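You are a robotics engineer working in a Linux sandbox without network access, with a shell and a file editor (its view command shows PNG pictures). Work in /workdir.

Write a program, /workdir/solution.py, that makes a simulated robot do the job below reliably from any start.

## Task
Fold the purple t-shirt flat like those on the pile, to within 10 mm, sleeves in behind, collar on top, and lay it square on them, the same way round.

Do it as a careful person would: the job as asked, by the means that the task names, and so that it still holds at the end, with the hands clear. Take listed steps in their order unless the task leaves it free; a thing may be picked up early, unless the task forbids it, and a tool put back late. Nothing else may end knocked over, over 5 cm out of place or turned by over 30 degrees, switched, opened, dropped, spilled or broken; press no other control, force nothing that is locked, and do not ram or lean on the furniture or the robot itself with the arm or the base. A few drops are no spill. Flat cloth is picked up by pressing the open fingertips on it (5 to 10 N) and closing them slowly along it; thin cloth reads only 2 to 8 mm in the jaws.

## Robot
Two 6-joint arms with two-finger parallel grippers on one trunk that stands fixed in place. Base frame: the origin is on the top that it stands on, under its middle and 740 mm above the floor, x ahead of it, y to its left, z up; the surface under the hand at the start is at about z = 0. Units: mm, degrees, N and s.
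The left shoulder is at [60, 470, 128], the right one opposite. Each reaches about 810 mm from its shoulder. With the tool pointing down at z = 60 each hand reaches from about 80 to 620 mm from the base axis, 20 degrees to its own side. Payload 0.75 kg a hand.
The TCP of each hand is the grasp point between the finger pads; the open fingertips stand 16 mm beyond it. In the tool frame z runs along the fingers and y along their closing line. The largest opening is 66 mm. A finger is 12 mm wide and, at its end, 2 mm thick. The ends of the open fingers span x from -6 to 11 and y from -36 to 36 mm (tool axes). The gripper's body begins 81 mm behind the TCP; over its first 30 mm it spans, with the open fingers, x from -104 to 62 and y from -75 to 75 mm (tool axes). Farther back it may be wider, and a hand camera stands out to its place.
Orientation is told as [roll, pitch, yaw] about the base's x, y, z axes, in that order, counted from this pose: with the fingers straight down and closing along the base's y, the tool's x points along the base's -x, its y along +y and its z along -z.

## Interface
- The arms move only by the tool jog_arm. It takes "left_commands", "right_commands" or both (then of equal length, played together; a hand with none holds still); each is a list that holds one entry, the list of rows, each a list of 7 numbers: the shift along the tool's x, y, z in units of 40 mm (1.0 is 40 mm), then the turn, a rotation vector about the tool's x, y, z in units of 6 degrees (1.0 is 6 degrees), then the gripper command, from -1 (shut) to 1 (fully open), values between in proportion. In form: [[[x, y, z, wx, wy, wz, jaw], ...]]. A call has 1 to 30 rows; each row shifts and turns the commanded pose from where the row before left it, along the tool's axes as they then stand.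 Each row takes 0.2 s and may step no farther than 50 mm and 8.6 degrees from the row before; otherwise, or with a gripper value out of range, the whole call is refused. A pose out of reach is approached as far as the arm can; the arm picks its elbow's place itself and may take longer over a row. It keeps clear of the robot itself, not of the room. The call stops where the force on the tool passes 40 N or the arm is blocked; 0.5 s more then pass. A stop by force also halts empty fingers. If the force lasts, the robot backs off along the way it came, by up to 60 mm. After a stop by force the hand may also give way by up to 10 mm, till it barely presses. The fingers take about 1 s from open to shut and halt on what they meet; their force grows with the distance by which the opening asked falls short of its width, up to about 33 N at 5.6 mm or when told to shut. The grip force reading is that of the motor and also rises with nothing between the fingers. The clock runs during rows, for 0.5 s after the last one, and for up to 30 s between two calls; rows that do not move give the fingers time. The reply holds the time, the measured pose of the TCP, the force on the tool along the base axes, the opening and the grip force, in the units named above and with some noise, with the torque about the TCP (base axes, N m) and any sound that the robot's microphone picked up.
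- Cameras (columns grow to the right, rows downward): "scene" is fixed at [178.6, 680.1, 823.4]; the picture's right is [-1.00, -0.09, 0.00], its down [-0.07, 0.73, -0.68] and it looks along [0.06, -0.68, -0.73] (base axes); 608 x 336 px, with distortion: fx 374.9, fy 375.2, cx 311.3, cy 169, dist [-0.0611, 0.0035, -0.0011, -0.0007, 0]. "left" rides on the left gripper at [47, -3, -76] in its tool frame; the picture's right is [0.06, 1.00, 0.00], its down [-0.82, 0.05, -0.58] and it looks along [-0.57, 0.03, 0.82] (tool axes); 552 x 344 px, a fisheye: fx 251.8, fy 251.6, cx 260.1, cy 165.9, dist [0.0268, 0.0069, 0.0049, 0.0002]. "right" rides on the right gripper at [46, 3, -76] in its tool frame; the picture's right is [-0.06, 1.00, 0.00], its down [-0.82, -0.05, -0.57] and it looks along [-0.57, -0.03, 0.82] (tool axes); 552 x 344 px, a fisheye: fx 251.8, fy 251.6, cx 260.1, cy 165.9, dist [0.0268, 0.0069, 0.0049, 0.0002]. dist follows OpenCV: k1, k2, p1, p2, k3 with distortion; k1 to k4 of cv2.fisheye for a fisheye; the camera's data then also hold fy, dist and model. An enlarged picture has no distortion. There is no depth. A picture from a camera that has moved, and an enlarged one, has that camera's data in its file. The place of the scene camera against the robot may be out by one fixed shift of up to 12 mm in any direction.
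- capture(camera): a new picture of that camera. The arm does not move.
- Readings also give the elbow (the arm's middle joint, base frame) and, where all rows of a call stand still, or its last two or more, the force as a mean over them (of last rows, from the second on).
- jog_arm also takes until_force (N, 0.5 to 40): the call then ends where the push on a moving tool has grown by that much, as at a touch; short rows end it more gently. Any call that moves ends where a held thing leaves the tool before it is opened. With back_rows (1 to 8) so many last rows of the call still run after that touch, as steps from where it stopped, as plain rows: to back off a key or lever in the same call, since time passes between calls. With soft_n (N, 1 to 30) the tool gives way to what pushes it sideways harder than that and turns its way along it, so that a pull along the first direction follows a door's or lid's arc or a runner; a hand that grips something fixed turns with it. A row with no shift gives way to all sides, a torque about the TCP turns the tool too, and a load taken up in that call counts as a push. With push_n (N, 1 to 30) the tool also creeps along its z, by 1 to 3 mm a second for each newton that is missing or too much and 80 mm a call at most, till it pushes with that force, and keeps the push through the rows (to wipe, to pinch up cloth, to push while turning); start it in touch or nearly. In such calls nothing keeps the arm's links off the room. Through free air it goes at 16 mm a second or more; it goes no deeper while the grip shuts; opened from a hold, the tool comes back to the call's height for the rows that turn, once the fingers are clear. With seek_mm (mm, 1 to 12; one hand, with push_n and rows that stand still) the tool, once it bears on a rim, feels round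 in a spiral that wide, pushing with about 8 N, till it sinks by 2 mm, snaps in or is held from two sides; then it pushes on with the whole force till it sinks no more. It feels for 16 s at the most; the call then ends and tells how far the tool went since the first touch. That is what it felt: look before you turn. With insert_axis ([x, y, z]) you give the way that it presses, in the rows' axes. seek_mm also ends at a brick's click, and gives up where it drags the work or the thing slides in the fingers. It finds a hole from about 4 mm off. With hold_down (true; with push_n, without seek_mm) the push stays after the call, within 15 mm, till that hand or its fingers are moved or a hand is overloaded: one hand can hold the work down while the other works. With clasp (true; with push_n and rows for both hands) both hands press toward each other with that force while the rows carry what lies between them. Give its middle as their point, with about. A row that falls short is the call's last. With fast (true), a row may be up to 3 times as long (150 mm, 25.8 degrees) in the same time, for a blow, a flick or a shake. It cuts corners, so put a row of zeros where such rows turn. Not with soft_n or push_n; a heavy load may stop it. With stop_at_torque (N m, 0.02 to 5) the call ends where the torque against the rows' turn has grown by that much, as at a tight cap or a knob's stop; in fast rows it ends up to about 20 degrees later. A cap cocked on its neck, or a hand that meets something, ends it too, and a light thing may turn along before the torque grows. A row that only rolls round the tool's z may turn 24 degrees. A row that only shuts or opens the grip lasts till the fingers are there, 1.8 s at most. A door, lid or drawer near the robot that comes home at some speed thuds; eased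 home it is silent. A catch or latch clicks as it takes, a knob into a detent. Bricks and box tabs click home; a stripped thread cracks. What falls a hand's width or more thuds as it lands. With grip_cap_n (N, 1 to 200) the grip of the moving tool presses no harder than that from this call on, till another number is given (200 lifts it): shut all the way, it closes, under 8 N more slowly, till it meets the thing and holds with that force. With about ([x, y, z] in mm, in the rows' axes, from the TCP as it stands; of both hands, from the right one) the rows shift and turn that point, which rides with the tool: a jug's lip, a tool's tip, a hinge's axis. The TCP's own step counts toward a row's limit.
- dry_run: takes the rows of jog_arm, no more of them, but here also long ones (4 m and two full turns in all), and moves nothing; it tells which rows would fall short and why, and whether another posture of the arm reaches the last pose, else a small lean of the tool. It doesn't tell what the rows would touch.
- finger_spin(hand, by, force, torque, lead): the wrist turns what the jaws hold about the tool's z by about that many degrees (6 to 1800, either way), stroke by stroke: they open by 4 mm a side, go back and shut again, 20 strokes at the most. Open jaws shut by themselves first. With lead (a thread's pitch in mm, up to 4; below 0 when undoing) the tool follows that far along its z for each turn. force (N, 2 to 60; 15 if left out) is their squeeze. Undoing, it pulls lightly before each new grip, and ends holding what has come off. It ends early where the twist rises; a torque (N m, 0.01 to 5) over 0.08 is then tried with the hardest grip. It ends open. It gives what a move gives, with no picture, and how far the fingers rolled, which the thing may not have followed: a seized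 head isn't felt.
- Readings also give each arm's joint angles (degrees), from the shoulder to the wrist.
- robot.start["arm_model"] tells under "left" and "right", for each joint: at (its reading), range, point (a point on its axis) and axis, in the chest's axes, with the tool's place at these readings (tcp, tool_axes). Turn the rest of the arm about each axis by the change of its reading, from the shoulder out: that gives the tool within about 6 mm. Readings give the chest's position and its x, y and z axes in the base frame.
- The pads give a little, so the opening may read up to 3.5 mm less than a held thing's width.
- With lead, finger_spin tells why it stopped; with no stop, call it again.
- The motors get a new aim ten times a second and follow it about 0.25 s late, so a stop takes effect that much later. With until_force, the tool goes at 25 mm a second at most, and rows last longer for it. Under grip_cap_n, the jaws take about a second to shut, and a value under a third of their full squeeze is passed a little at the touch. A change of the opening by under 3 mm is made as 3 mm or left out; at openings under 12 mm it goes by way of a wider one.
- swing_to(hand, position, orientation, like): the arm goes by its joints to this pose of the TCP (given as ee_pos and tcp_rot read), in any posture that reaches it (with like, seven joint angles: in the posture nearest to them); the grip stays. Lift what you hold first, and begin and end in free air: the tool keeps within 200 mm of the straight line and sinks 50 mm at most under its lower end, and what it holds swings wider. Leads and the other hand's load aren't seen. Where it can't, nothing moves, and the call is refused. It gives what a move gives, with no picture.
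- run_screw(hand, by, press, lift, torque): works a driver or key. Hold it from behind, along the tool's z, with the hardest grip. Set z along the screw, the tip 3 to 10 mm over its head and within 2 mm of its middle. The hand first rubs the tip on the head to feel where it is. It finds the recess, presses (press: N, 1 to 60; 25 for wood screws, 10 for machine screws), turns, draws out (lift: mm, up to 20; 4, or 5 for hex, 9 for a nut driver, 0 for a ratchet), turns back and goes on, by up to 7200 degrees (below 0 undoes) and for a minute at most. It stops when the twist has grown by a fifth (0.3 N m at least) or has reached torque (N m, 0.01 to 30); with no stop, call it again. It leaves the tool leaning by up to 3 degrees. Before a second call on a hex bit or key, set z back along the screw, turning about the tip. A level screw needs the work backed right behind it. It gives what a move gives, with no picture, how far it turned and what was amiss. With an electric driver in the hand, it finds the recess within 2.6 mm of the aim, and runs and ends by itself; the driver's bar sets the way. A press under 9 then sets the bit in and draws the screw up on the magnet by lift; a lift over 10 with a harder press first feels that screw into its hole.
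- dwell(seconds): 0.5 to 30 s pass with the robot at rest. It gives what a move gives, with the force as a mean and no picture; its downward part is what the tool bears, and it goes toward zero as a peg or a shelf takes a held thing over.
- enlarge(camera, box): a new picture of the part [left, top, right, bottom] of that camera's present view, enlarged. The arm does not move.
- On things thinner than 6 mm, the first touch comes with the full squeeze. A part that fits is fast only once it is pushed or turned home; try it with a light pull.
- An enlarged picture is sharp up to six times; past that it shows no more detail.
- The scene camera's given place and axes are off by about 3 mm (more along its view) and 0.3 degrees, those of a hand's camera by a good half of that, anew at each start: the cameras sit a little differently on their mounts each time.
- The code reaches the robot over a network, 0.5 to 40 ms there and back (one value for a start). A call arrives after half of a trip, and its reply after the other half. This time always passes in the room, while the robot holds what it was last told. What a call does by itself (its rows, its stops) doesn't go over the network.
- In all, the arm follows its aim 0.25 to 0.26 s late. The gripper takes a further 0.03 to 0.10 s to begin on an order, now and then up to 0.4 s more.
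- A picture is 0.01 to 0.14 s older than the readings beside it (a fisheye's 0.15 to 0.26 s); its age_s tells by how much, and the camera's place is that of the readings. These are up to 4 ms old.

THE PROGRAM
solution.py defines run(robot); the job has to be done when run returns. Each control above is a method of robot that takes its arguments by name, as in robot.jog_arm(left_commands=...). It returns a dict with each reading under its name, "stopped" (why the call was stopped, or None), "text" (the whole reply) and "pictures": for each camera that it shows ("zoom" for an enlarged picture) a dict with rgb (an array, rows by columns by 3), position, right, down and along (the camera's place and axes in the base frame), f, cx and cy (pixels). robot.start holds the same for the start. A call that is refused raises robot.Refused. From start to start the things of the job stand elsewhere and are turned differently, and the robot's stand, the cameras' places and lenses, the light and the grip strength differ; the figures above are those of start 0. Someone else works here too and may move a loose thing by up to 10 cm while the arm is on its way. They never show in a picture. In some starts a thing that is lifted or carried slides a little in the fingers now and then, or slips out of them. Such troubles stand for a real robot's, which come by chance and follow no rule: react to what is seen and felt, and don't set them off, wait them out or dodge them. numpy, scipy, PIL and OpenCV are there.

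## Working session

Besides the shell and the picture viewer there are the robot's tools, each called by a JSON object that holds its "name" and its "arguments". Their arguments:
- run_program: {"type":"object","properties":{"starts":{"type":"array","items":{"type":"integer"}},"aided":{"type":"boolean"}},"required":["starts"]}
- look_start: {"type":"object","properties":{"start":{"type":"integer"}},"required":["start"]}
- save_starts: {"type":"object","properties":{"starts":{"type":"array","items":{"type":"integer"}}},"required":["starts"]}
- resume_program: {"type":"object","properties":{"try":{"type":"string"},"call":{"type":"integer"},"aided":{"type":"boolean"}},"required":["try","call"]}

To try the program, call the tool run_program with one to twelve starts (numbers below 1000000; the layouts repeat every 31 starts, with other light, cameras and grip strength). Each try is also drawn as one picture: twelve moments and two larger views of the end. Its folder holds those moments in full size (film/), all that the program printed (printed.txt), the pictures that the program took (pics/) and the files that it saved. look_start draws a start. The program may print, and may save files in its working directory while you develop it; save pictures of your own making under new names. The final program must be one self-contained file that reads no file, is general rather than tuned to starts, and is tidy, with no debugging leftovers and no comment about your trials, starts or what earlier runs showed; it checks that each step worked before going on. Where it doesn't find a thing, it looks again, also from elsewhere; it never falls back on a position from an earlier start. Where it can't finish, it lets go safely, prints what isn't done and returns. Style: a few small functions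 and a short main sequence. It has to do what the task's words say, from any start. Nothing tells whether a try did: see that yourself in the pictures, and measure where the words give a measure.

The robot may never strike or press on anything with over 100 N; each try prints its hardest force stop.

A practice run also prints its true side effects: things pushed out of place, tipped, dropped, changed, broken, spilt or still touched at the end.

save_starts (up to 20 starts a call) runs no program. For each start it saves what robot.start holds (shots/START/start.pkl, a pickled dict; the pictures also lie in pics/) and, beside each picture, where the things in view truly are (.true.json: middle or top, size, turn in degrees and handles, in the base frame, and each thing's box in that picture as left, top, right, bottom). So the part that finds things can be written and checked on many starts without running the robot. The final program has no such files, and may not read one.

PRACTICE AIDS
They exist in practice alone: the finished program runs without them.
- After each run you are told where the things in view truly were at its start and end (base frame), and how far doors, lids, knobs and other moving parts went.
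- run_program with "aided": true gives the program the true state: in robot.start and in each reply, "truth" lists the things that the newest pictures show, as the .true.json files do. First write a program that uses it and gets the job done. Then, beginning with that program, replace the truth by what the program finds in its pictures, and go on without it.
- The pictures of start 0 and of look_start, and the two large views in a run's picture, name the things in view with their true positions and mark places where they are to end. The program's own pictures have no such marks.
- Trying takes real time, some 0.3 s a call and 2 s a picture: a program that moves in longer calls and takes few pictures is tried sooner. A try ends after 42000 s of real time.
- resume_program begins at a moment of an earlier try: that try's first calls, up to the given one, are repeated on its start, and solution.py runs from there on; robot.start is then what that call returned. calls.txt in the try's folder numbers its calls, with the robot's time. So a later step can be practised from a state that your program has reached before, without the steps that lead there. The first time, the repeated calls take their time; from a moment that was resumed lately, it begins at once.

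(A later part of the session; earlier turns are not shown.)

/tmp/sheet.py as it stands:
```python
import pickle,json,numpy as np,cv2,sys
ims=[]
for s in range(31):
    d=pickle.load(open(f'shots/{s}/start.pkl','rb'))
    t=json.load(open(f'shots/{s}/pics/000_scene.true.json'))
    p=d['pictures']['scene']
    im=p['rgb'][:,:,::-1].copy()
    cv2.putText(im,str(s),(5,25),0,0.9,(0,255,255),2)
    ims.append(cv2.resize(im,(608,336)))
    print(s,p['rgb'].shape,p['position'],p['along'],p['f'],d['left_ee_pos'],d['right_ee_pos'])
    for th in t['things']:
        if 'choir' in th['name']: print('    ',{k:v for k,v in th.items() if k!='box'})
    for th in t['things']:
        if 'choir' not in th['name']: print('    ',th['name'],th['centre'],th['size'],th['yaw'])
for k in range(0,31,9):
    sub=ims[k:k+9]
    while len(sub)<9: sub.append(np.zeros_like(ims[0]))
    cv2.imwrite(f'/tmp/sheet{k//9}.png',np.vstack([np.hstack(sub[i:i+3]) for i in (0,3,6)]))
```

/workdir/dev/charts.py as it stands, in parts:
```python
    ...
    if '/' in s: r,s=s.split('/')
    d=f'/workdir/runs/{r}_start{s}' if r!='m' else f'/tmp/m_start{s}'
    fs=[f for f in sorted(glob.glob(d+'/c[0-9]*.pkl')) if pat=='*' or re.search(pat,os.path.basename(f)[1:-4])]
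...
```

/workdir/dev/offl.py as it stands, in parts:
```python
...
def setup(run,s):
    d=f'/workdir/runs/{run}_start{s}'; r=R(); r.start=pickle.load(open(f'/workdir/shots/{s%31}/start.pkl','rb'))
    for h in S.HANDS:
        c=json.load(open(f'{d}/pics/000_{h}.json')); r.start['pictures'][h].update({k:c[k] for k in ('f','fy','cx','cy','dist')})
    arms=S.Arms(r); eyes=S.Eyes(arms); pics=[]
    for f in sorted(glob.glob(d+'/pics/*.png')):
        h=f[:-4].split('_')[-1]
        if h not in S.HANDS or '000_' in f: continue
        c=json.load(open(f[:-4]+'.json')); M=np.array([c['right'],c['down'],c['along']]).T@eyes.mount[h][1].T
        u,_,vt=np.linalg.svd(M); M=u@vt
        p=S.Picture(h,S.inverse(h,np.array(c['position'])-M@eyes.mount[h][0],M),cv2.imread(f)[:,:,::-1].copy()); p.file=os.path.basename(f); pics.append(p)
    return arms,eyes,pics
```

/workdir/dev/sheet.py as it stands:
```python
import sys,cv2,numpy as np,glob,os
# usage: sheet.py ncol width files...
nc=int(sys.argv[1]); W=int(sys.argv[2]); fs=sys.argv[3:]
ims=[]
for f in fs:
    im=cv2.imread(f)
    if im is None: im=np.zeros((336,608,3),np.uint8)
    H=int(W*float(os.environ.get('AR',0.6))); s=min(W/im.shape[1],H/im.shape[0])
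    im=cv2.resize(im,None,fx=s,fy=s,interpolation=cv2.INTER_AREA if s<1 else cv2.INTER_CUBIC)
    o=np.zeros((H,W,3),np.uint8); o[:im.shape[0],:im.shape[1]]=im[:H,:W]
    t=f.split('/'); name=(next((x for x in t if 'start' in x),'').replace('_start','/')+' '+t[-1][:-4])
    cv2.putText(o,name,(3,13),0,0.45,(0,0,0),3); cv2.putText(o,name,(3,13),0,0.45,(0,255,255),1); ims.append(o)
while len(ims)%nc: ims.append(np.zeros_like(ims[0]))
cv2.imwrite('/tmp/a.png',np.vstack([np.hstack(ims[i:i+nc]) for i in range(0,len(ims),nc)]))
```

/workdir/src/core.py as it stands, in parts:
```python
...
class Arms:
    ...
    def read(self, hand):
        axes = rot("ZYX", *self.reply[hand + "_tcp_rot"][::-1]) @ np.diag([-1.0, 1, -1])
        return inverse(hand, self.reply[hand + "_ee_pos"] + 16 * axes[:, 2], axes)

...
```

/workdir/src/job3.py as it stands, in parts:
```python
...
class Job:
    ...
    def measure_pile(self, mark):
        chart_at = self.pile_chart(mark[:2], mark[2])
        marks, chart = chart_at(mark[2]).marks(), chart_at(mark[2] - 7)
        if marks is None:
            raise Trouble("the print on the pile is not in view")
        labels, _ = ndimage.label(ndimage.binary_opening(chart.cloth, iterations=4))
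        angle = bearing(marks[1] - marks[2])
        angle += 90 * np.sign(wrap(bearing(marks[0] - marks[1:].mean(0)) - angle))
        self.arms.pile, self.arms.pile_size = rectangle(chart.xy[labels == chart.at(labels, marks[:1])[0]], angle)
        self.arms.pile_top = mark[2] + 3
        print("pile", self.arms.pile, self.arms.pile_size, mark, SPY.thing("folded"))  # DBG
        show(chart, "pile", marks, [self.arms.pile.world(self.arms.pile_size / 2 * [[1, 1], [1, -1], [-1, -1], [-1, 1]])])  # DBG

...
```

View /tmp/a.png

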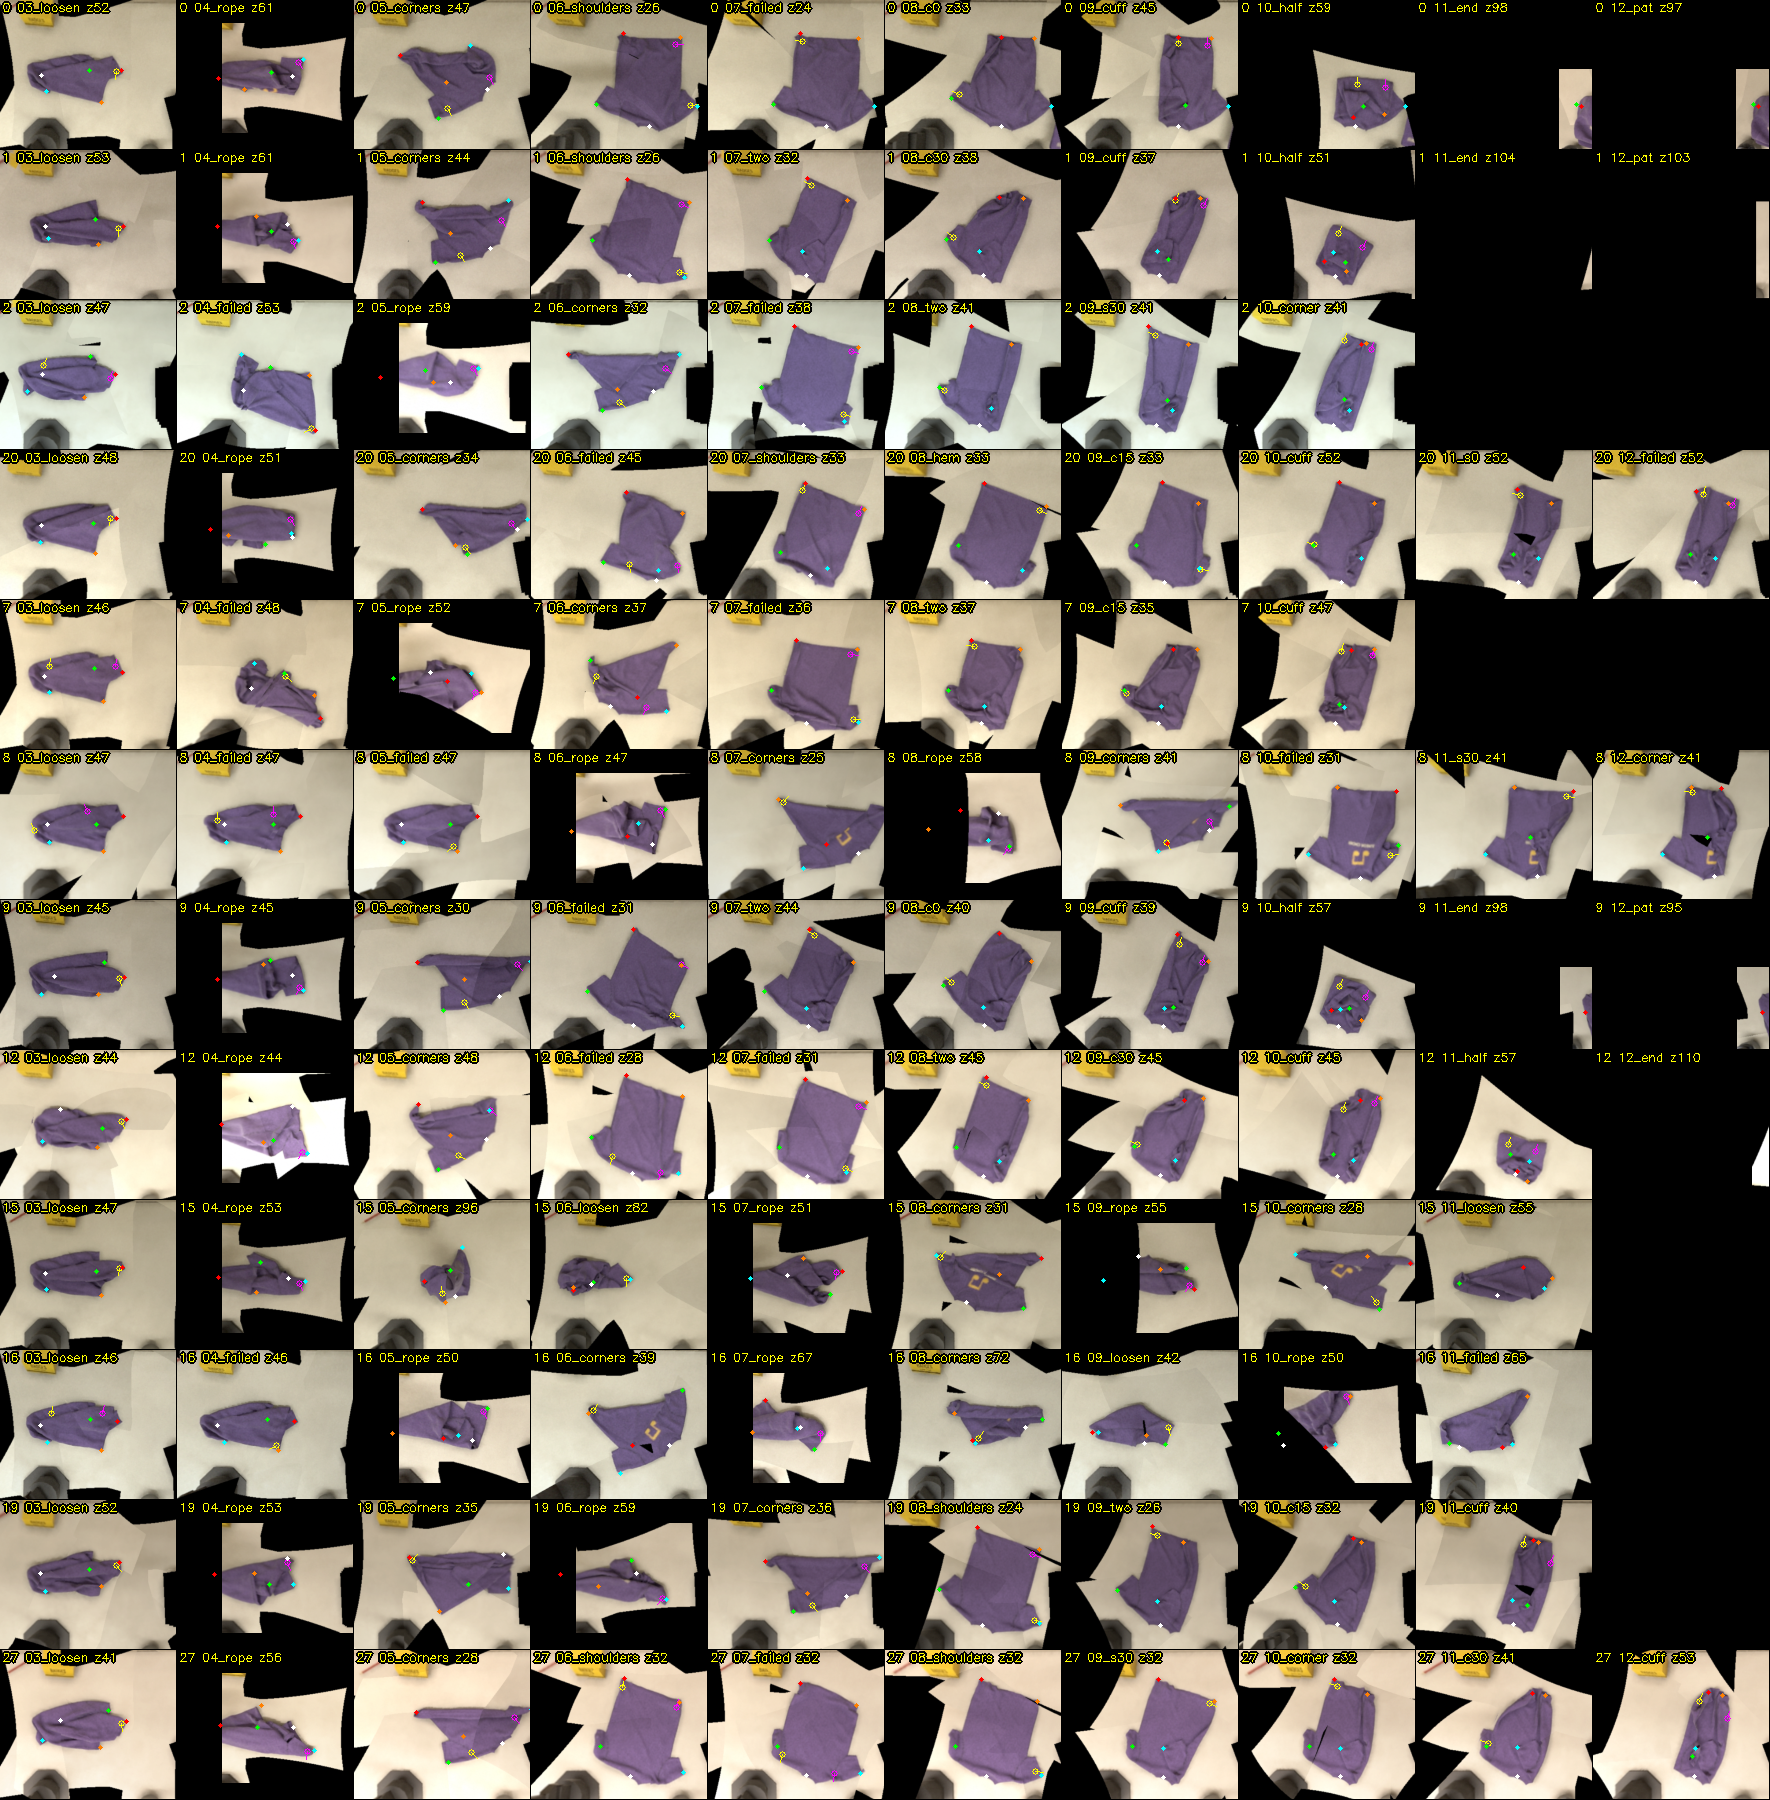

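```bash
cd /workdir/dev; ROW=1 NOL=1 GAM=0.65 python charts.py 010 0.6 5 30,620,-90,450 1:'0[6-9]|10' 2:'0[7-9]|10' 19:'0[89]|1[01]' 9:'0[6-9]|10'; cp /tmp/a.png /tmp/b.png;  ROW=1 NOL=1 GAM=0.65 python charts.py 010 0.6 5 30,620,-90,450 12:'0[7-9]|1[01]' 27:'0[89]|1[012]' 7:'0[7-9]|10' 0:'0[6-9]|10'
```

```text
(no output)
```

View /tmp/b.png

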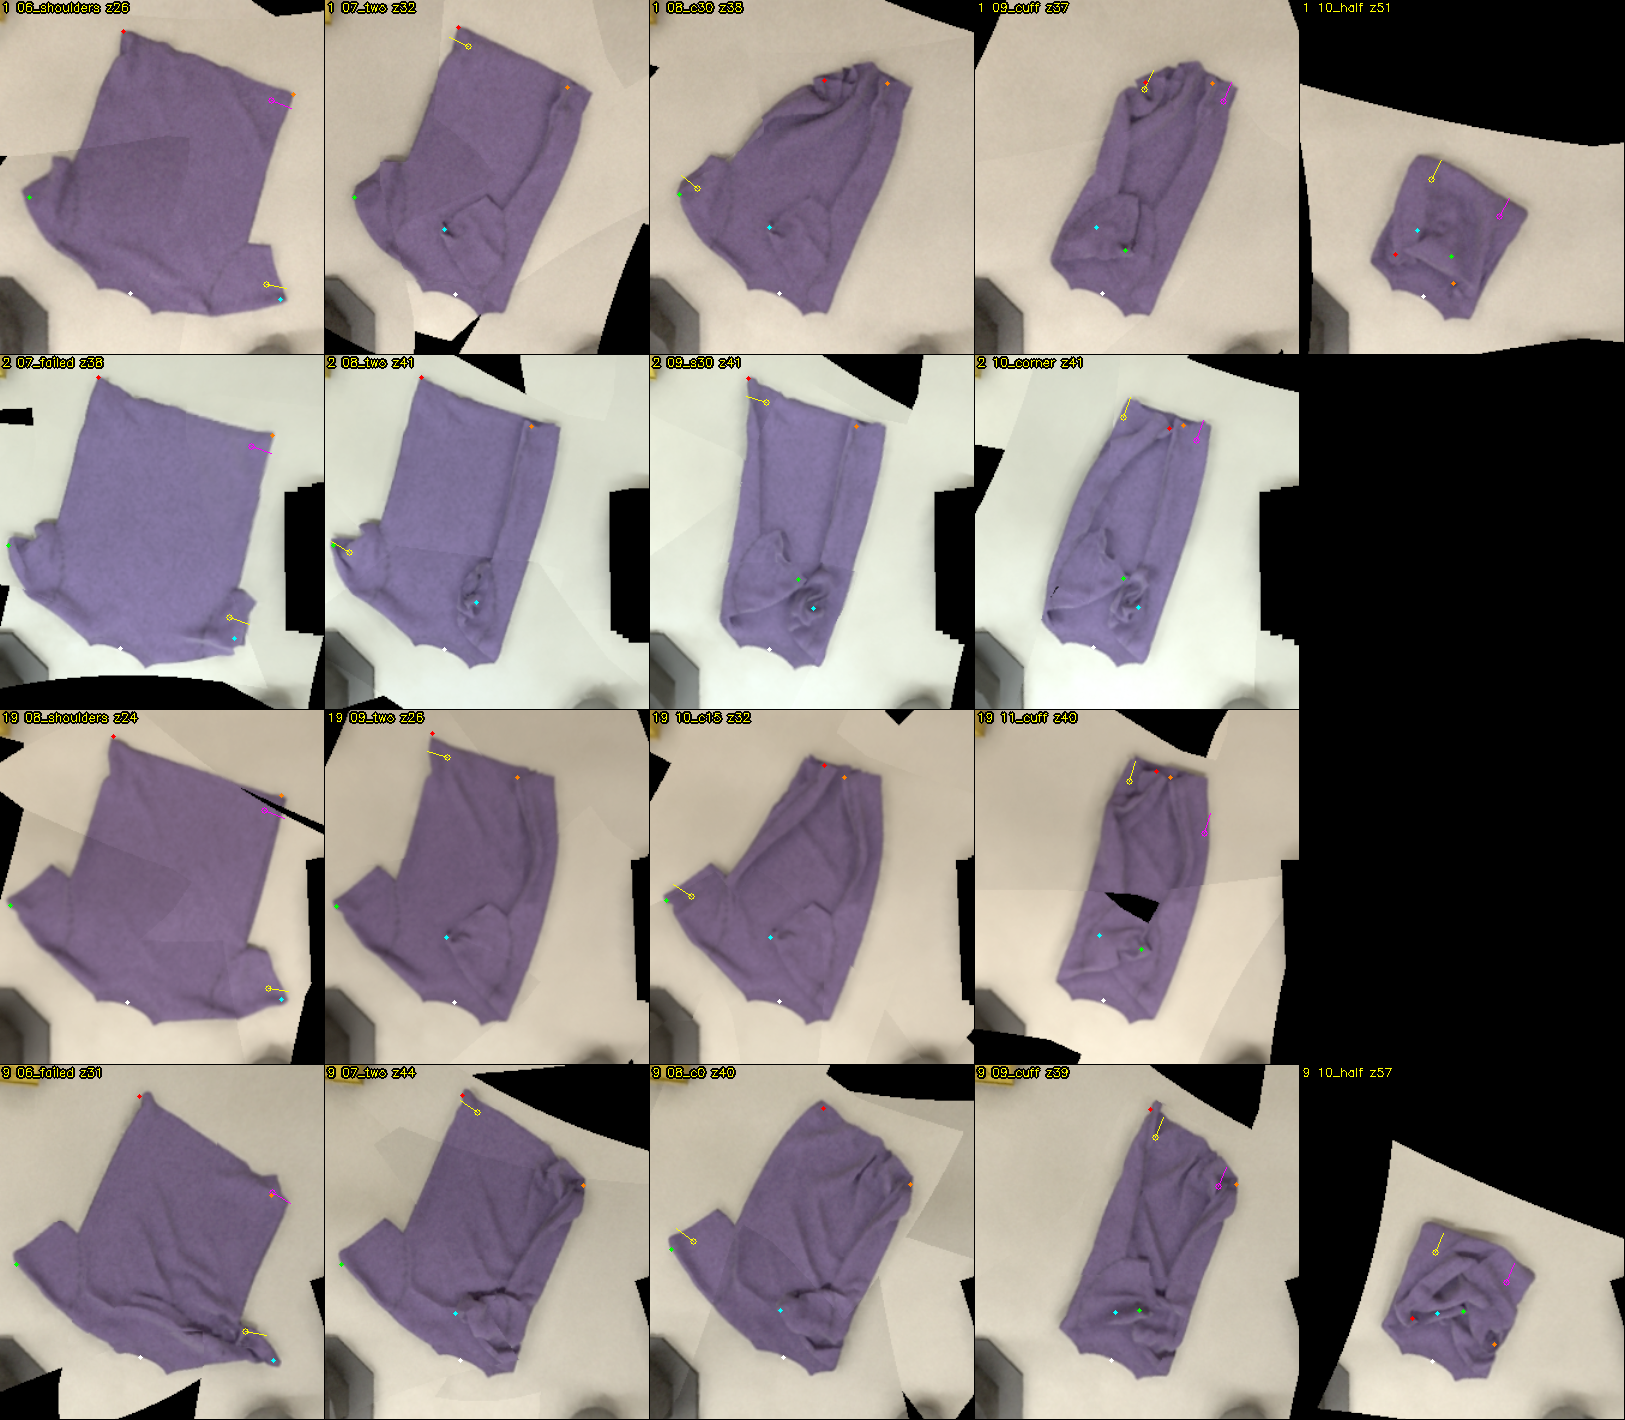

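View /tmp/a.png

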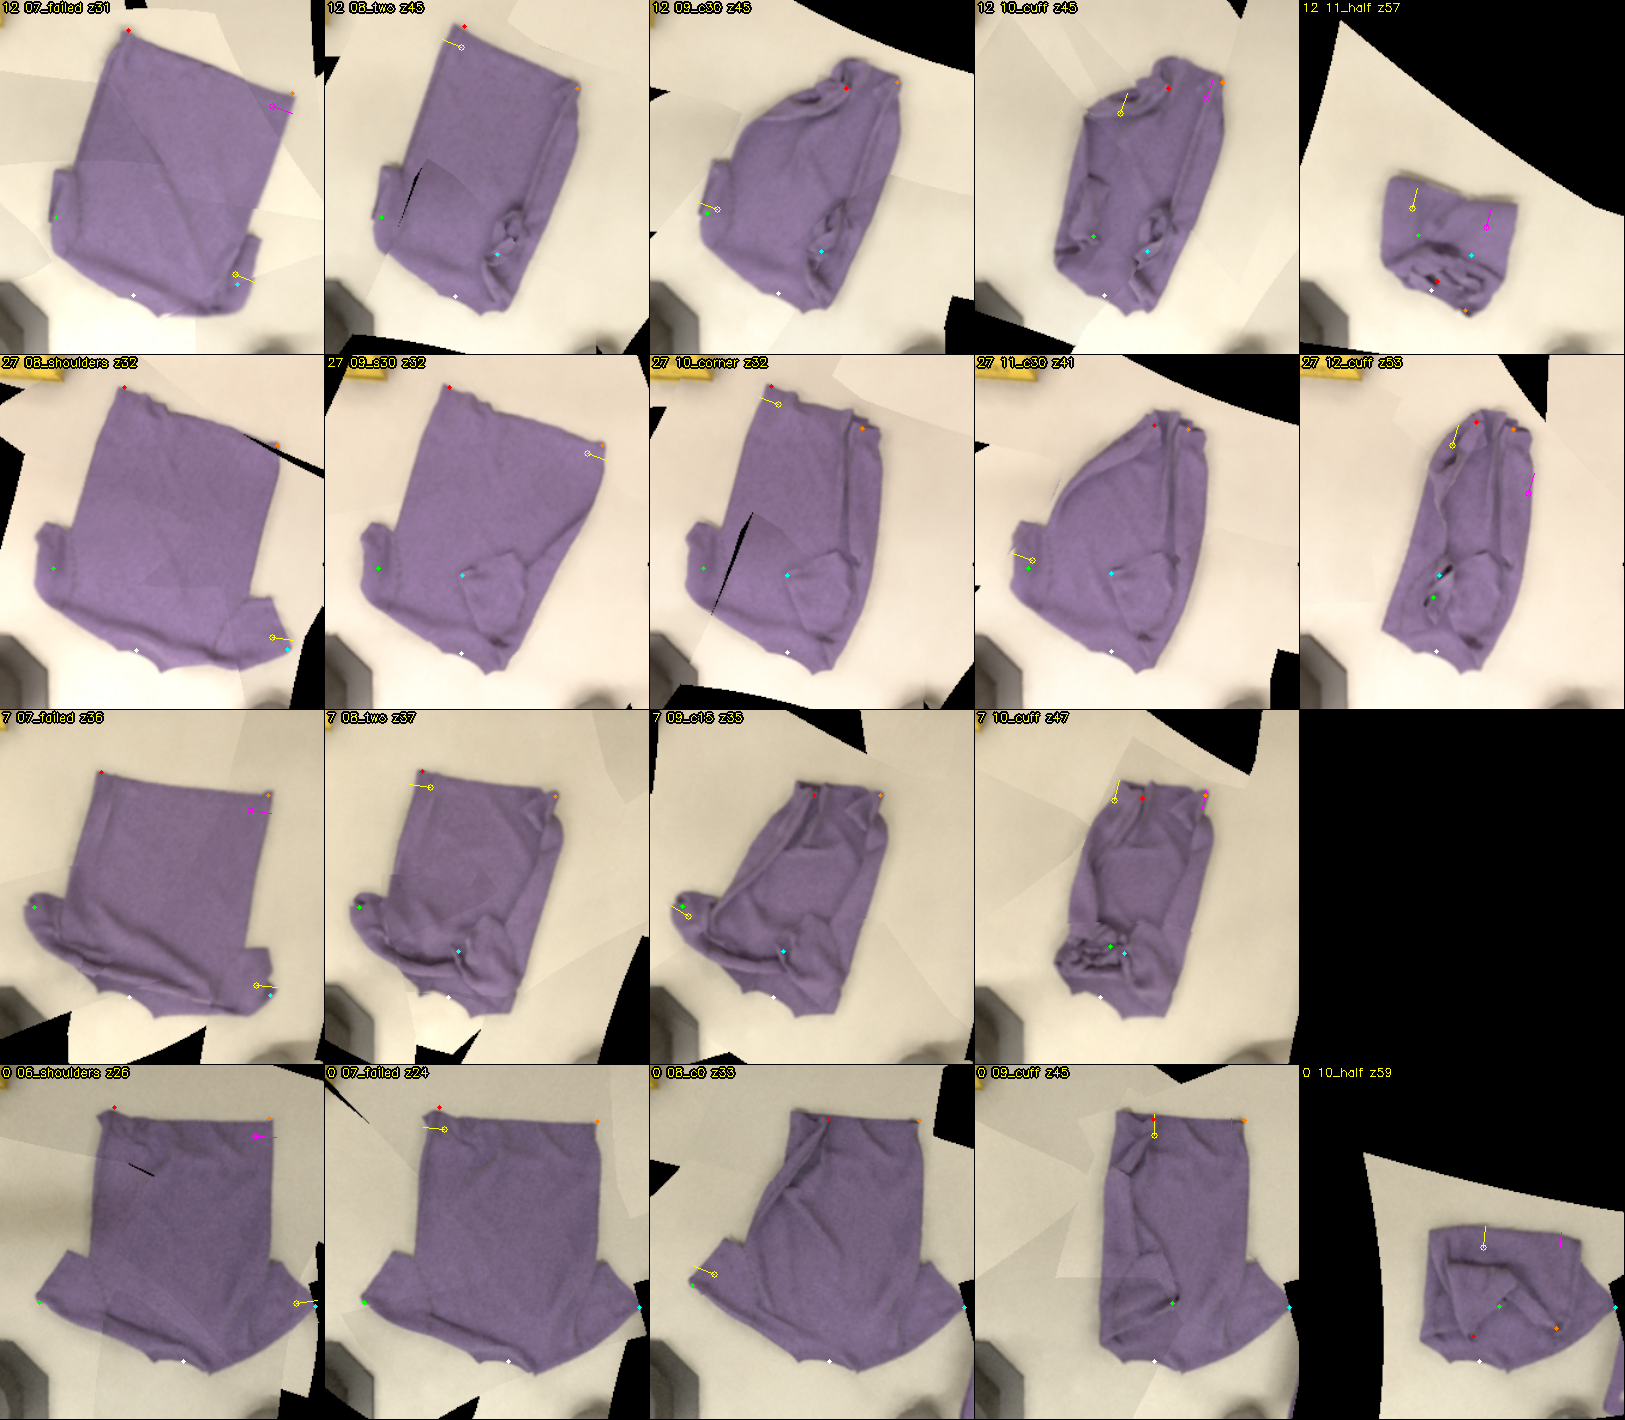

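```bash
cd /workdir/dev; PILE=1 GAM=0.65 python charts.py 010 0.9 5 c170 1:end 20:end 8:end 9:end 12:end; cp /tmp/a.png /tmp/b.png; F=""; for s in 1 9; do F="$F $(ls ../runs/010_start$s/pics/*scene.png | sed -n '2,7p')"; done; python sheet.py 4 400 $F; python - <<'E'
import cv2,numpy as np
a,b=cv2.imread('/tmp/a.png'),cv2.imread('/tmp/b.png'); w=max(a.shape[1],b.shape[1])
cv2.imwrite('/tmp/a.png',np.vstack([np.pad(i,((0,0),(0,w-i.shape[1]),(0,0))) for i in (b,a)]))
E
cd ../runs; for s in 2 20 7 9 12 8; do echo "--- $s"; grep -B1 -E "^TROUBLE (stopped|a pose)" 010_start$s/log.txt | grep "^#" | cut -c1-420; done
```

```text
--- 2
#85 rise<release<lay<lay_by_shoulders t=145.9 dt=1.6 real=33 | l p=[217, 403, 24] F=[-3, 1, 0] gap=30.4 | r p=[104, 96, 20] F=[-1, 10, 3] gap=29.7 left hand out of reach, approached as far as the arm can: row 5 (row 5: the arm would meet the robot's body; short by 4.0 mm and 0.0 degrees) stopped in row 6 (left hand): the arm was blocked (arm near the robot's body); the commanded pose is now the measured one
#133 rise<release<lay<lay_by_shoulders t=237.3 dt=1.6 real=30 | l p=[214, 387, 24] F=[-3, 1, 0] gap=30.6 | r p=[107, 107, 26] F=[1, 9, 0] gap=29.9 stopped in row 6 (left hand): the arm was blocked (arm near the robot's body); the commanded pose is now the measured one
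--- 20
#110 rise<release<lay<lay_by_shoulders t=190.9 dt=1.7 real=34 | l p=[184, 342, 25] F=[-2, 1, 0] gap=30.5 | r p=[122, 97, 24] F=[0, 6, 1] gap=30.0 stopped in row 6 (left hand): the arm was blocked (arm near the robot's body); the commanded pose is now the measured one
--- 7
#78 follow<lay<lay_by_shoulders t=142.1 dt=4.4 real=74 | l p=[237, 374, 45] F=[3, -2, 0] gap=2.2 | r p=[121, 59, 22] F=[-2, -9, 4] gap=2.2 left hand out of reach, approached as far as the arm can: row 18 (row 18: the arm would meet the robot's body; short by 22.0 mm and 4.0 degrees)
#121 follow<lay<lay_by_shoulders t=229.0 dt=4.1 real=83 | l p=[227, 355, 38] F=[4, -1, 0] gap=3.7 | r p=[123, 82, 26] F=[1, -9, 0] gap=2.8 left hand out of reach, approached as far as the arm can: row 17 (row 17: the arm would meet the robot's body; short by 15.0 mm and 0.0 degrees)
--- 9
#105 follow<lay<lay_by_shoulders t=191.8 dt=4.1 real=78 | l p=[243, 365, 37] F=[0, -1, 1] gap=2.7 | r p=[138, 59, 25] F=[1, 3, 4] gap=4.9 left hand out of reach, approached as far as the arm can: row 17 (row 17: the arm would meet the robot's body; short by 12.0 mm and 0.0 degrees)
--- 12
#112 follow<lay<lay_by_shoulders t=209.8 dt=4.7 real=79 | l p=[227, 330, 28] F=[1, -2, 2] gap=2.8 | r p=[130, 80, 15] F=[3, 3, 5] gap=3.5 left hand out of reach, approached as far as the arm can: row 20 (row 20: the arm would meet the robot's body; short by 14.0 mm and 0.0 degrees)
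#130 follow<lay<lay_by_shoulders t=252.5 dt=4.4 real=78 | l p=[215, 326, 34] F=[1, -1, 2] gap=2.8 | r p=[114, 102, 18] F=[2, -7, 4] gap=2.4 left hand out of reach, approached as far as the arm can: row 18 (row 18: the arm would meet the robot's body; short by 11.0 mm and 0.0 degrees)
--- 8
#144 follow<lay<lay_by_shoulders t=268.1 dt=4.3 real=43 | l p=[214, 328, 46] F=[2, -1, 0] gap=1.8 | r p=[131, 97, 18] F=[-1, 2, 1] gap=3.6 left hand out of reach, approached as far as the arm can: row 18 (row 18: the arm would meet the robot's body; short by 19.0 mm and 0.0 degrees)
```

View /tmp/a.png

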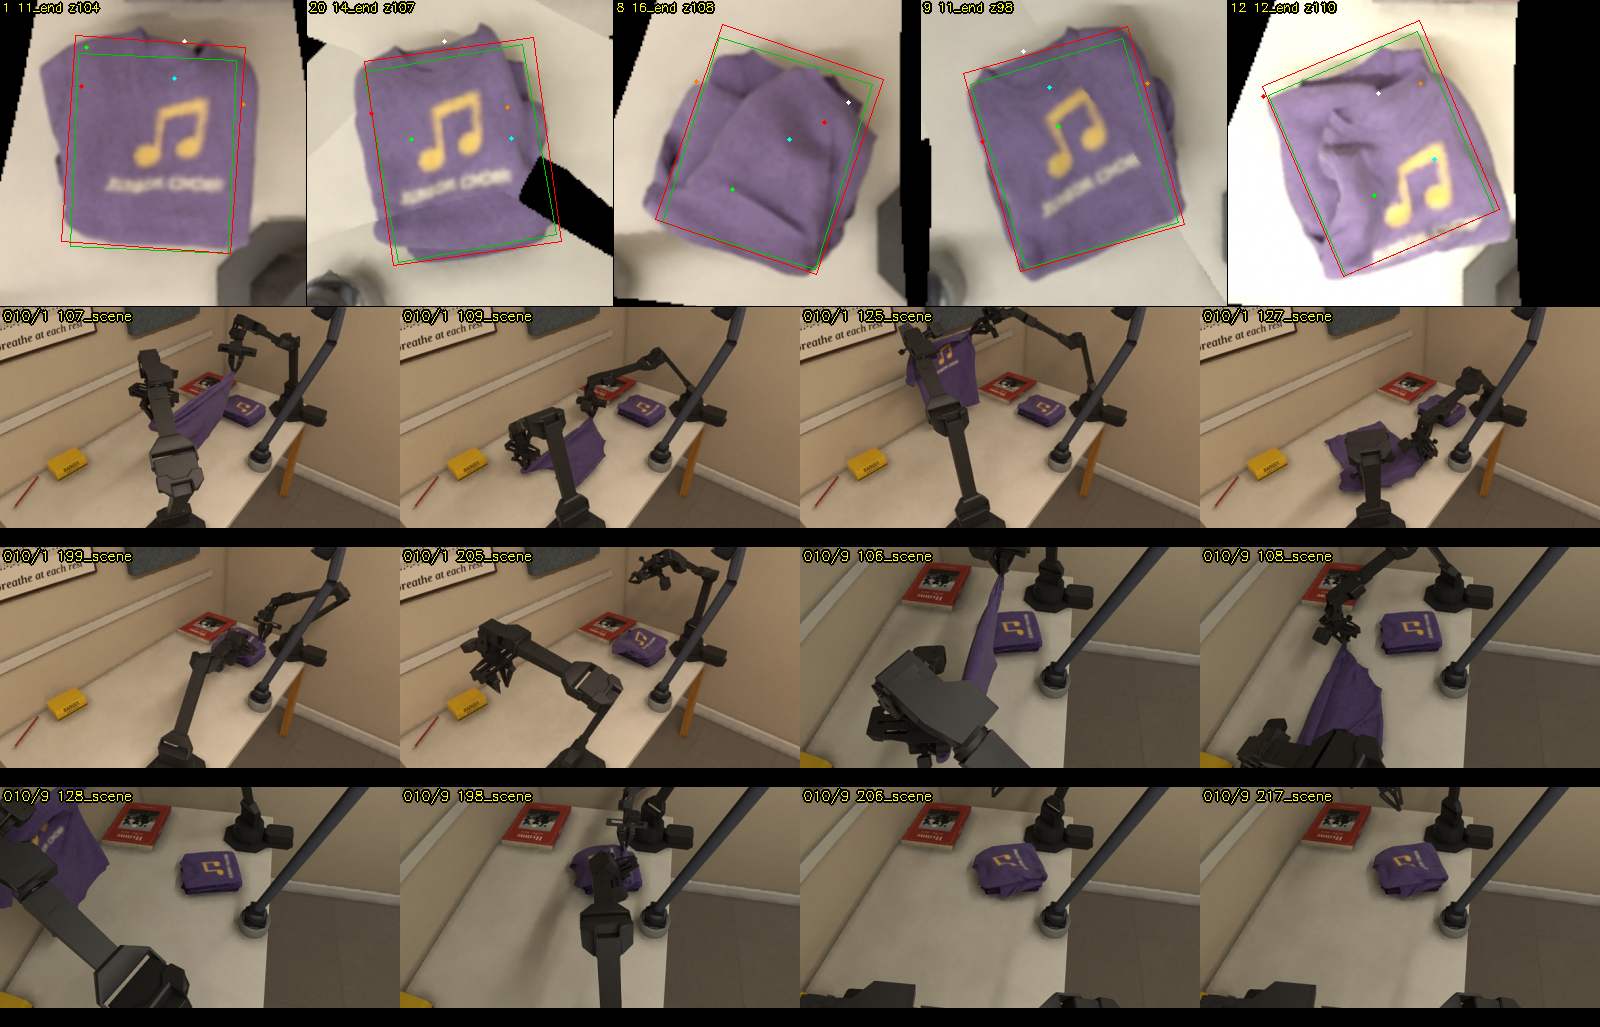

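```bash
cd /workdir/dev; cat > snaps.py <<'E'
"""snaps.py RUN ncol W start:chartregex[:cam[:tag]] ... : snaps taken after that chart"""
import sys,re,glob,os
run,nc,W=sys.argv[1:4]; out=[]
for a in sys.argv[4:]:
    s,pat,cam,tag=(a.split(':')+['.','.'])[:4]; r=run
    if '/' in s: r,s=s.split('/')
    d=f'/workdir/runs/{r}_start{s}'; files=sorted(f for f in glob.glob(d+'/pics/*.png') if '000_' not in f)
    log=open(d+'/log.txt').read(); jogs={int(x) for x in re.findall(r'^#(\d+) ',log,re.M)}
    caps=[n for n in range(1,2000) if n not in jogs]
    for part in log.split('== chart ')[1:]:
        if re.search(pat,part.split()[0]):
            out+=[files[caps.index(int(n))] for t,c,n in re.findall(r'snap (\w+) (\w+) (\d+)',part) if re.search(cam,c) and re.search(tag,t)]
os.system(f'python /workdir/dev/sheet.py {nc} {W} '+' '.join(out))
E
python snaps.py 010 4 400 1:06:right 2:07:right 19:08:right 7:07:right 12:07:right 9:06:right; cd ../runs; for a in 1:06 19:08 7:07 12:07 9:06; do s=${a%:*}; sed -n "/== chart ${a#*:}/,/== chart/p" 010_start$s/log.txt | grep -E "^lag|pinch<carry|run<carry|rise<" | sed -E 's/\| l p=[^|]*//; s/t=.*real=[0-9]+//' | cut -c1-150; done
```

```text
#113 touch<pinch<carry<flip  | r p=[444, -21, 60] F=[-1, -2, 2] gap=42.4
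#114 touch<pinch<carry<flip  | r p=[444, -19, 26] F=[0, 1, 2] gap=42.4
lag {'left': array([ 0.6,  0.3, -1.1]), 'right': array([ 0.2,  1.2, -0.7])}
#115 pinch<carry<flip<fold_side  | r p=[454, -2, 23] F=[-5, -7, 8] gap=3.4
#121 rise<release<flip<fold_side  | r p=[456, 48, 95] F=[6, 8, 1] gap=30.4
#145 touch<pinch<carry<flip  | r p=[449, -10, 43] F=[-5, -6, 1] gap=42.1
#146 touch<pinch<carry<flip  | r p=[449, -3, 22] F=[1, 0, 4] gap=42.1
lag {'left': array([ 0.1, -0.4,  1.7]), 'right': array([3.2, 1.8, 6.3])}
#147 pinch<carry<flip<fold_side  | r p=[459, 15, 21] F=[-6, -9, 8] gap=3.0
#153 rise<release<flip<fold_side  | r p=[486, 98, 135] F=[6, 8, -1] gap=30.5
#128 touch<pinch<carry<flip  | r p=[441, 9, 36] F=[-5, -8, -1] gap=43.7
#129 touch<pinch<carry<flip  | r p=[448, 13, 22] F=[-2, -2, 3] gap=43.7
lag {'left': array([-0.8, -1.8,  1.9]), 'right': array([0.5, 3.6, 5. ])}
#130 pinch<carry<flip<fold_side  | r p=[457, 30, 19] F=[-6, -9, 6] gap=4.3
#136 rise<release<flip<fold_side  | r p=[440, 82, 86] F=[1, 0, -2] gap=29.8
#139 touch<pinch<carry<flip  | r p=[428, -29, 38] F=[-4, -7, 1] gap=41.6
#140 touch<pinch<carry<flip  | r p=[433, -22, 21] F=[-1, -2, 2] gap=41.6
lag {'left': array([-0.8,  0. ,  3.9]), 'right': array([-0.2,  1.2,  4.9])}
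#141 pinch<carry<flip<fold_side  | r p=[441, -3, 21] F=[-5, -7, 9] gap=2.4
#147 rise<release<flip<fold_side  | r p=[444, 44, 78] F=[5, 8, 0] gap=30.1
#112 touch<pinch<carry<flip  | r p=[478, -111, 176] F=[-6, -6, -3] gap=44.3
#113 touch<pinch<carry<flip  | r p=[399, -26, 39] F=[1, 1, 2] gap=41.3
#114 touch<pinch<carry<flip  | r p=[399, -24, 19] F=[0, 0, 4] gap=41.3
lag {'left': array([-0.1, -1. ,  1.5]), 'right': array([1.6, 0.3, 3.5])}
#115 pinch<carry<flip<fold_side  | r p=[411, -4, 18] F=[-5, -9, 14] gap=3.0
#121 rise<release<flip<fold_side  | r p=[421, 44, 72] F=[6, 8, 0] gap=30.0
```

View /tmp/a.png

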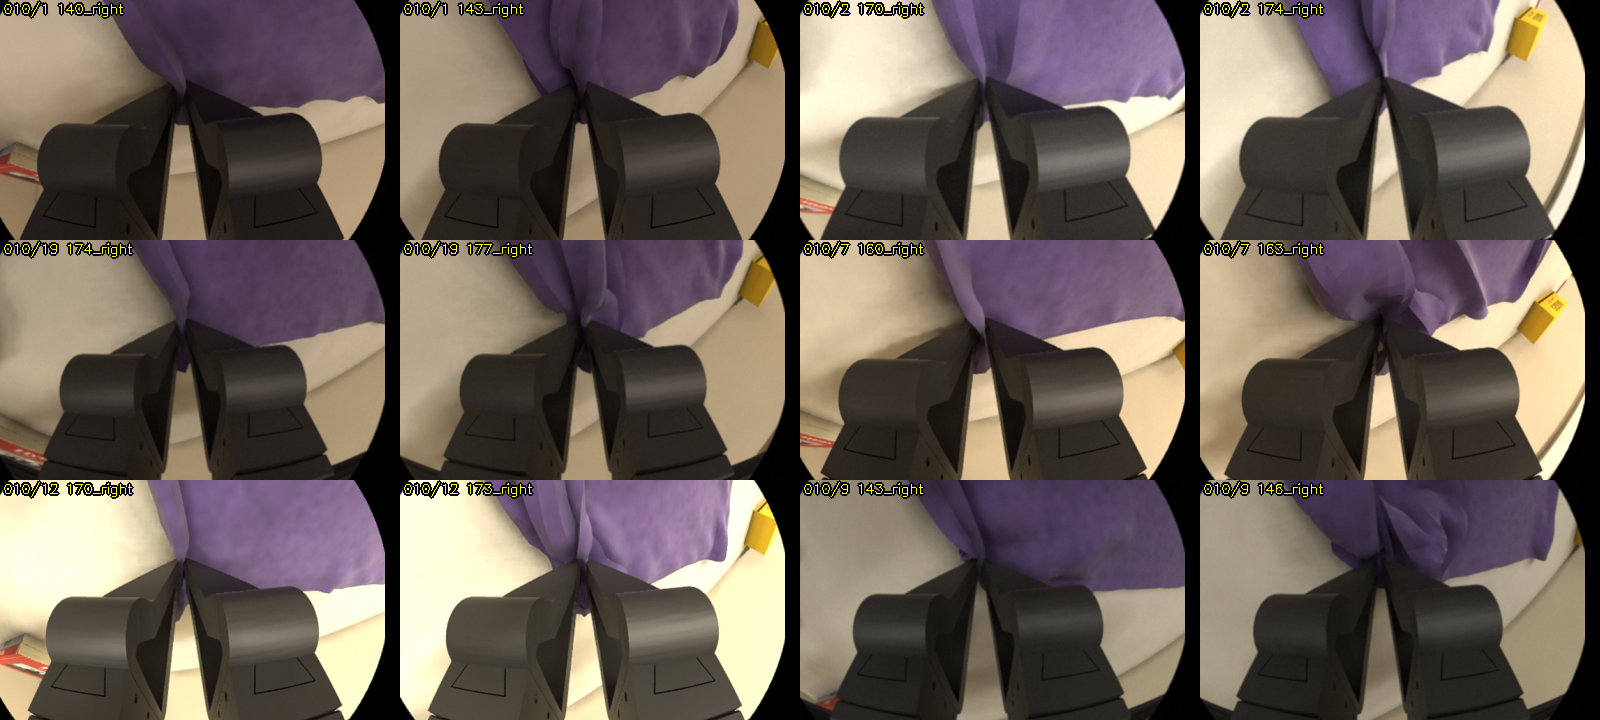

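```bash
cd /workdir/runs; for s in 1 2 19 27 20 8; do echo "--- $s"; grep -E "^== chart|^profile|^strip|^package" 010_start$s/log.txt | sed -E "s/== chart ([0-9a-z_]+) .*'top_z': ([0-9]+).*/\1 z\2/; s/profile//; s/Frame\(origin=array//; s/np.float64//" | tr '\n' ' ' | sed -E 's/ ([0-9]{2}_)/\n\1/g' | grep "\[" | cut -c1-200; done; cd ../dev; python snaps.py 010 4 400 1:09 9:09 20:12; for s in 1 2 19 27 9 0; do grep -E "^shirt" ../runs/010_start$s/log.txt | sed -n 2,5p | cut -c1-140; echo; done
```

```text
--- 1
07_two z32  [[162, 159, 159, 141, 122, 111, 103], [158, 160, 156, 157, 219, 217, 160]]
08_c30 z38  [[153, 161, 162, 147, 127, 111, 101], [19, 94, 136, 158, 224, 218, 157]]
09_cuff z37  [[154, 161, 163, 146, 127, 111, 98], [20, 86, 100, 84, 87, 94, 95]] strip ([317.3, 165.9]), angle=(156.19320278862418)) [189.7 415.7]
10_half z51 package ([224.6, 212.2]), angle=(151.19320278862418)) [205.  221.6]
--- 2
08_two z41  [[103, 107, 107, 100, 95, 89, 87], [156, 156, 158, 158, 198, 210, 139]]
09_s30 z41  [[98, 92, 81, 73, 75, 76, 83], [161, 163, 159, 153, 144, 131, 115]]
10_corner z41  [[23, 34, 40, 48, 58, 68, 78], [149, 152, 160, 158, 143, 125, 106]] strip ([328.2, 197.9]), angle=(161.759891448073)) [195.  413.9] 
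--- 19
09_two z26  [[63, 76, 90, 93, 91, 88, 85], [162, 154, 158, 157, 220, 217, 145]]
10_c15 z32  [[0, 23, 52, 73, 84, 82, 82], [158, 155, 160, 157, 222, 216, 145]]
11_cuff z40  [[0, 20, 44, 59, 72, 75, 77], [159, 162, 153, 131, 114, 100, 93]] strip ([321.3, 172.3]), angle=(163.1598623245887)) [184.5 412.7] 
--- 27
09_s30 z32  [[153, 163, 156, 137, 119, 106, 95], [156, 158, 157, 157, 209, 191, 152]]
10_corner z32  [[66, 83, 97, 106, 108, 98, 84], [155, 158, 160, 156, 210, 194, 153]]
11_c30 z41  [[50, 72, 92, 101, 102, 92, 81], [69, 95, 135, 158, 204, 184, 151]]
12_cuff z53  [[53, 76, 94, 105, 108, 95, 84], [67, 96, 103, 93, 87, 90, 91]] strip ([315.6, 166. ]), angle=(163.86544076322917)) [195.5 418. ] 
--- 20
09_c15 z33  [[154, 157, 158, 161, 206, 180, 145], [158, 154, 158, 156, 188, 199, 161]]
10_cuff z52  [[158, 161, 157, 125, 104, 90, 80], [162, 156, 156, 156, 190, 200, 148]]
11_s0 z52  [[155, 159, 160, 128, 104, 88, 79], [152, 142, 115, 106, 102, 105, 107]]
12_failed z52 strip ([305.4, 164.1]), angle=(163.47895370867684)) [202.2 423.3]
13_half z48 package ([210., 190.]), angle=(153.47895370867684)) [202.5 222. ]
--- 8
11_s30 z41  [[157, 160, 147, 103, 74, 75, 78], [160, 160, 157, 156, 222, 229, 140]]
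12_corner z41  [[28, 71, 91, 81, 67, 65, 67], [160, 159, 156, 158, 220, 226, 141]]
13_c30 z41  [[13, 58, 79, 71, 53, 52, 51], [106, 94, 132, 161, 221, 224, 141]]
14_cuff z41  [[0, 14, 47, 53, 45, 55, 56], [148, 144, 163, 150, 130, 121, 104]] strip ([318.1, 110.8]), angle=(164.96610426024375)) [188.5 395.2]
15_half z64 package ([224.6, 154.2]), angle=(151.46610426024375)) [240.2 188.4]
shirt 3 [431.5 398.5] angle -164 shear -1 area 56916.0 neck 0.00 sh 0.00 0.00 hem 1.00 sides 0.38 0.47 all 0.30 False
shirt 2 [595.5 310.6] angle -145 shear -6 area 78676.0 neck 1.00 sh 1.00 1.00 hem 0.00 sides 0.00 0.44 all 0.48 False
shirt 2 [516.1 102.9] angle 161 shear 4 area 136976.0 neck 1.00 sh 1.00 1.00 hem 1.00 sides 1.00 1.00 all 0.88 False
shirt 3 [522.7 116.5] angle 163 shear 7 area 105972.0 neck 0.87 sh 0.25 1.00 hem 1.00 sides 0.78 1.00 all 0.69 False

shirt 3 [ 43.2 431. ] angle -17 shear -4 area 64616.0 neck 0.60 sh 1.00 1.00 hem 0.00 sides 0.00 0.00 all 0.29 False
shirt 2 [240.9  61.4] angle 89 shear -10 area 84716.0 neck 0.50 sh 0.00 1.00 hem 0.92 sides 0.35 0.97 all 0.62 False
shirt 3 [552.2 392.3] angle -136 shear 13 area 78036.0 neck 0.67 sh 1.00 1.00 hem 0.00 sides 0.00 0.72 all 0.55 False
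shirt 2 [527.2 146.3] angle 165 shear 3 area 134196.0 neck 0.93 sh 1.00 1.00 hem 0.92 sides 1.00 1.00 all 0.76 False

shirt 3 [245.9 519.7] angle -72 shear 1 area 56888.0 neck 0.40 sh 0.00 0.00 hem 0.32 sides 0.97 0.00 all 0.25 False
shirt 2 [301.3 357.7] angle -66 shear -4 area 84612.0 neck 0.33 sh 0.00 1.00 hem 1.00 sides 0.19 1.00 all 0.51 False
shirt 3 [583.7 306.5] angle -142 shear 2 area 81012.0 neck 0.97 sh 1.00 1.00 hem 0.00 sides 0.00 0.56 all 0.46 False
shirt 2 [515.7 118.7] angle 163 shear 4 area 136504.0 neck 1.00 sh 1.00 1.00 hem 0.89 sides 0.95 0.97 all 0.96 False

shirt 2 [ 42.6 344.5] angle 2 shear -2 area 67688.0 neck 0.60 sh 1.00 0.00 hem 0.00 sides 0.00 0.00 all 0.26 False
shirt 3 [580.  291.2] angle -138 shear 4 area 74812.0 neck 1.00 sh 1.00 1.00 hem 0.00 sides 0.00 0.50 all 0.45 False
shirt 2 [513.7 130.4] angle 166 shear 6 area 131588.0 neck 0.47 sh 1.00 0.83 hem 0.96 sides 1.00 0.97 all 0.78 False
shirt 3 [506.6 120.1] angle 163 shear 5 area 128856.0 neck 0.60 sh 1.00 1.00 hem 0.85 sides 0.78 0.86 all 0.72 False

shirt 2 [ 43.7 375.3] angle -3 shear -2 area 64612.0 neck 0.60 sh 1.00 0.00 hem 0.00 sides 0.00 0.00 all 0.28 False
shirt 3 [615.3 252.1] angle -146 shear -1 area 79608.0 neck 0.97 sh 1.00 1.00 hem 0.00 sides 0.00 0.39 all 0.44 False
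shirt 2 [484.8  85.6] angle 159 shear 3 area 120416.0 neck 0.83 sh 1.00 1.00 hem 0.75 sides 0.95 1.00 all 0.81 False
shirt 3 [489.3  89.1] angle 161 shear 7 area 102560.0 neck 0.83 sh 0.00 1.00 hem 0.62 sides 0.00 1.00 all 0.55 False

shirt 2 [665.1 351.8] angle 179 shear -5 area 62084.0 neck 0.37 sh 0.00 0.50 hem 0.00 sides 0.00 0.00 all 0.30 False
shirt 2 [529.5 363.1] angle -142 shear -1 area 85084.0 neck 0.73 sh 1.00 1.00 hem 0.26 sides 0.00 0.97 all 0.51 False
shirt 2 [526.7 137. ] angle 178 shear 1 area 128584.0 neck 0.83 sh 0.25 1.00 hem 0.92 sides 1.00 1.00 all 0.86 False
shirt 2 [526.6 133.4] angle 178 shear 2 area 129908.0 neck 0.70 sh 0.25 1.00 hem 0.94 sides 0.86 1.00 all 0.79 False
```

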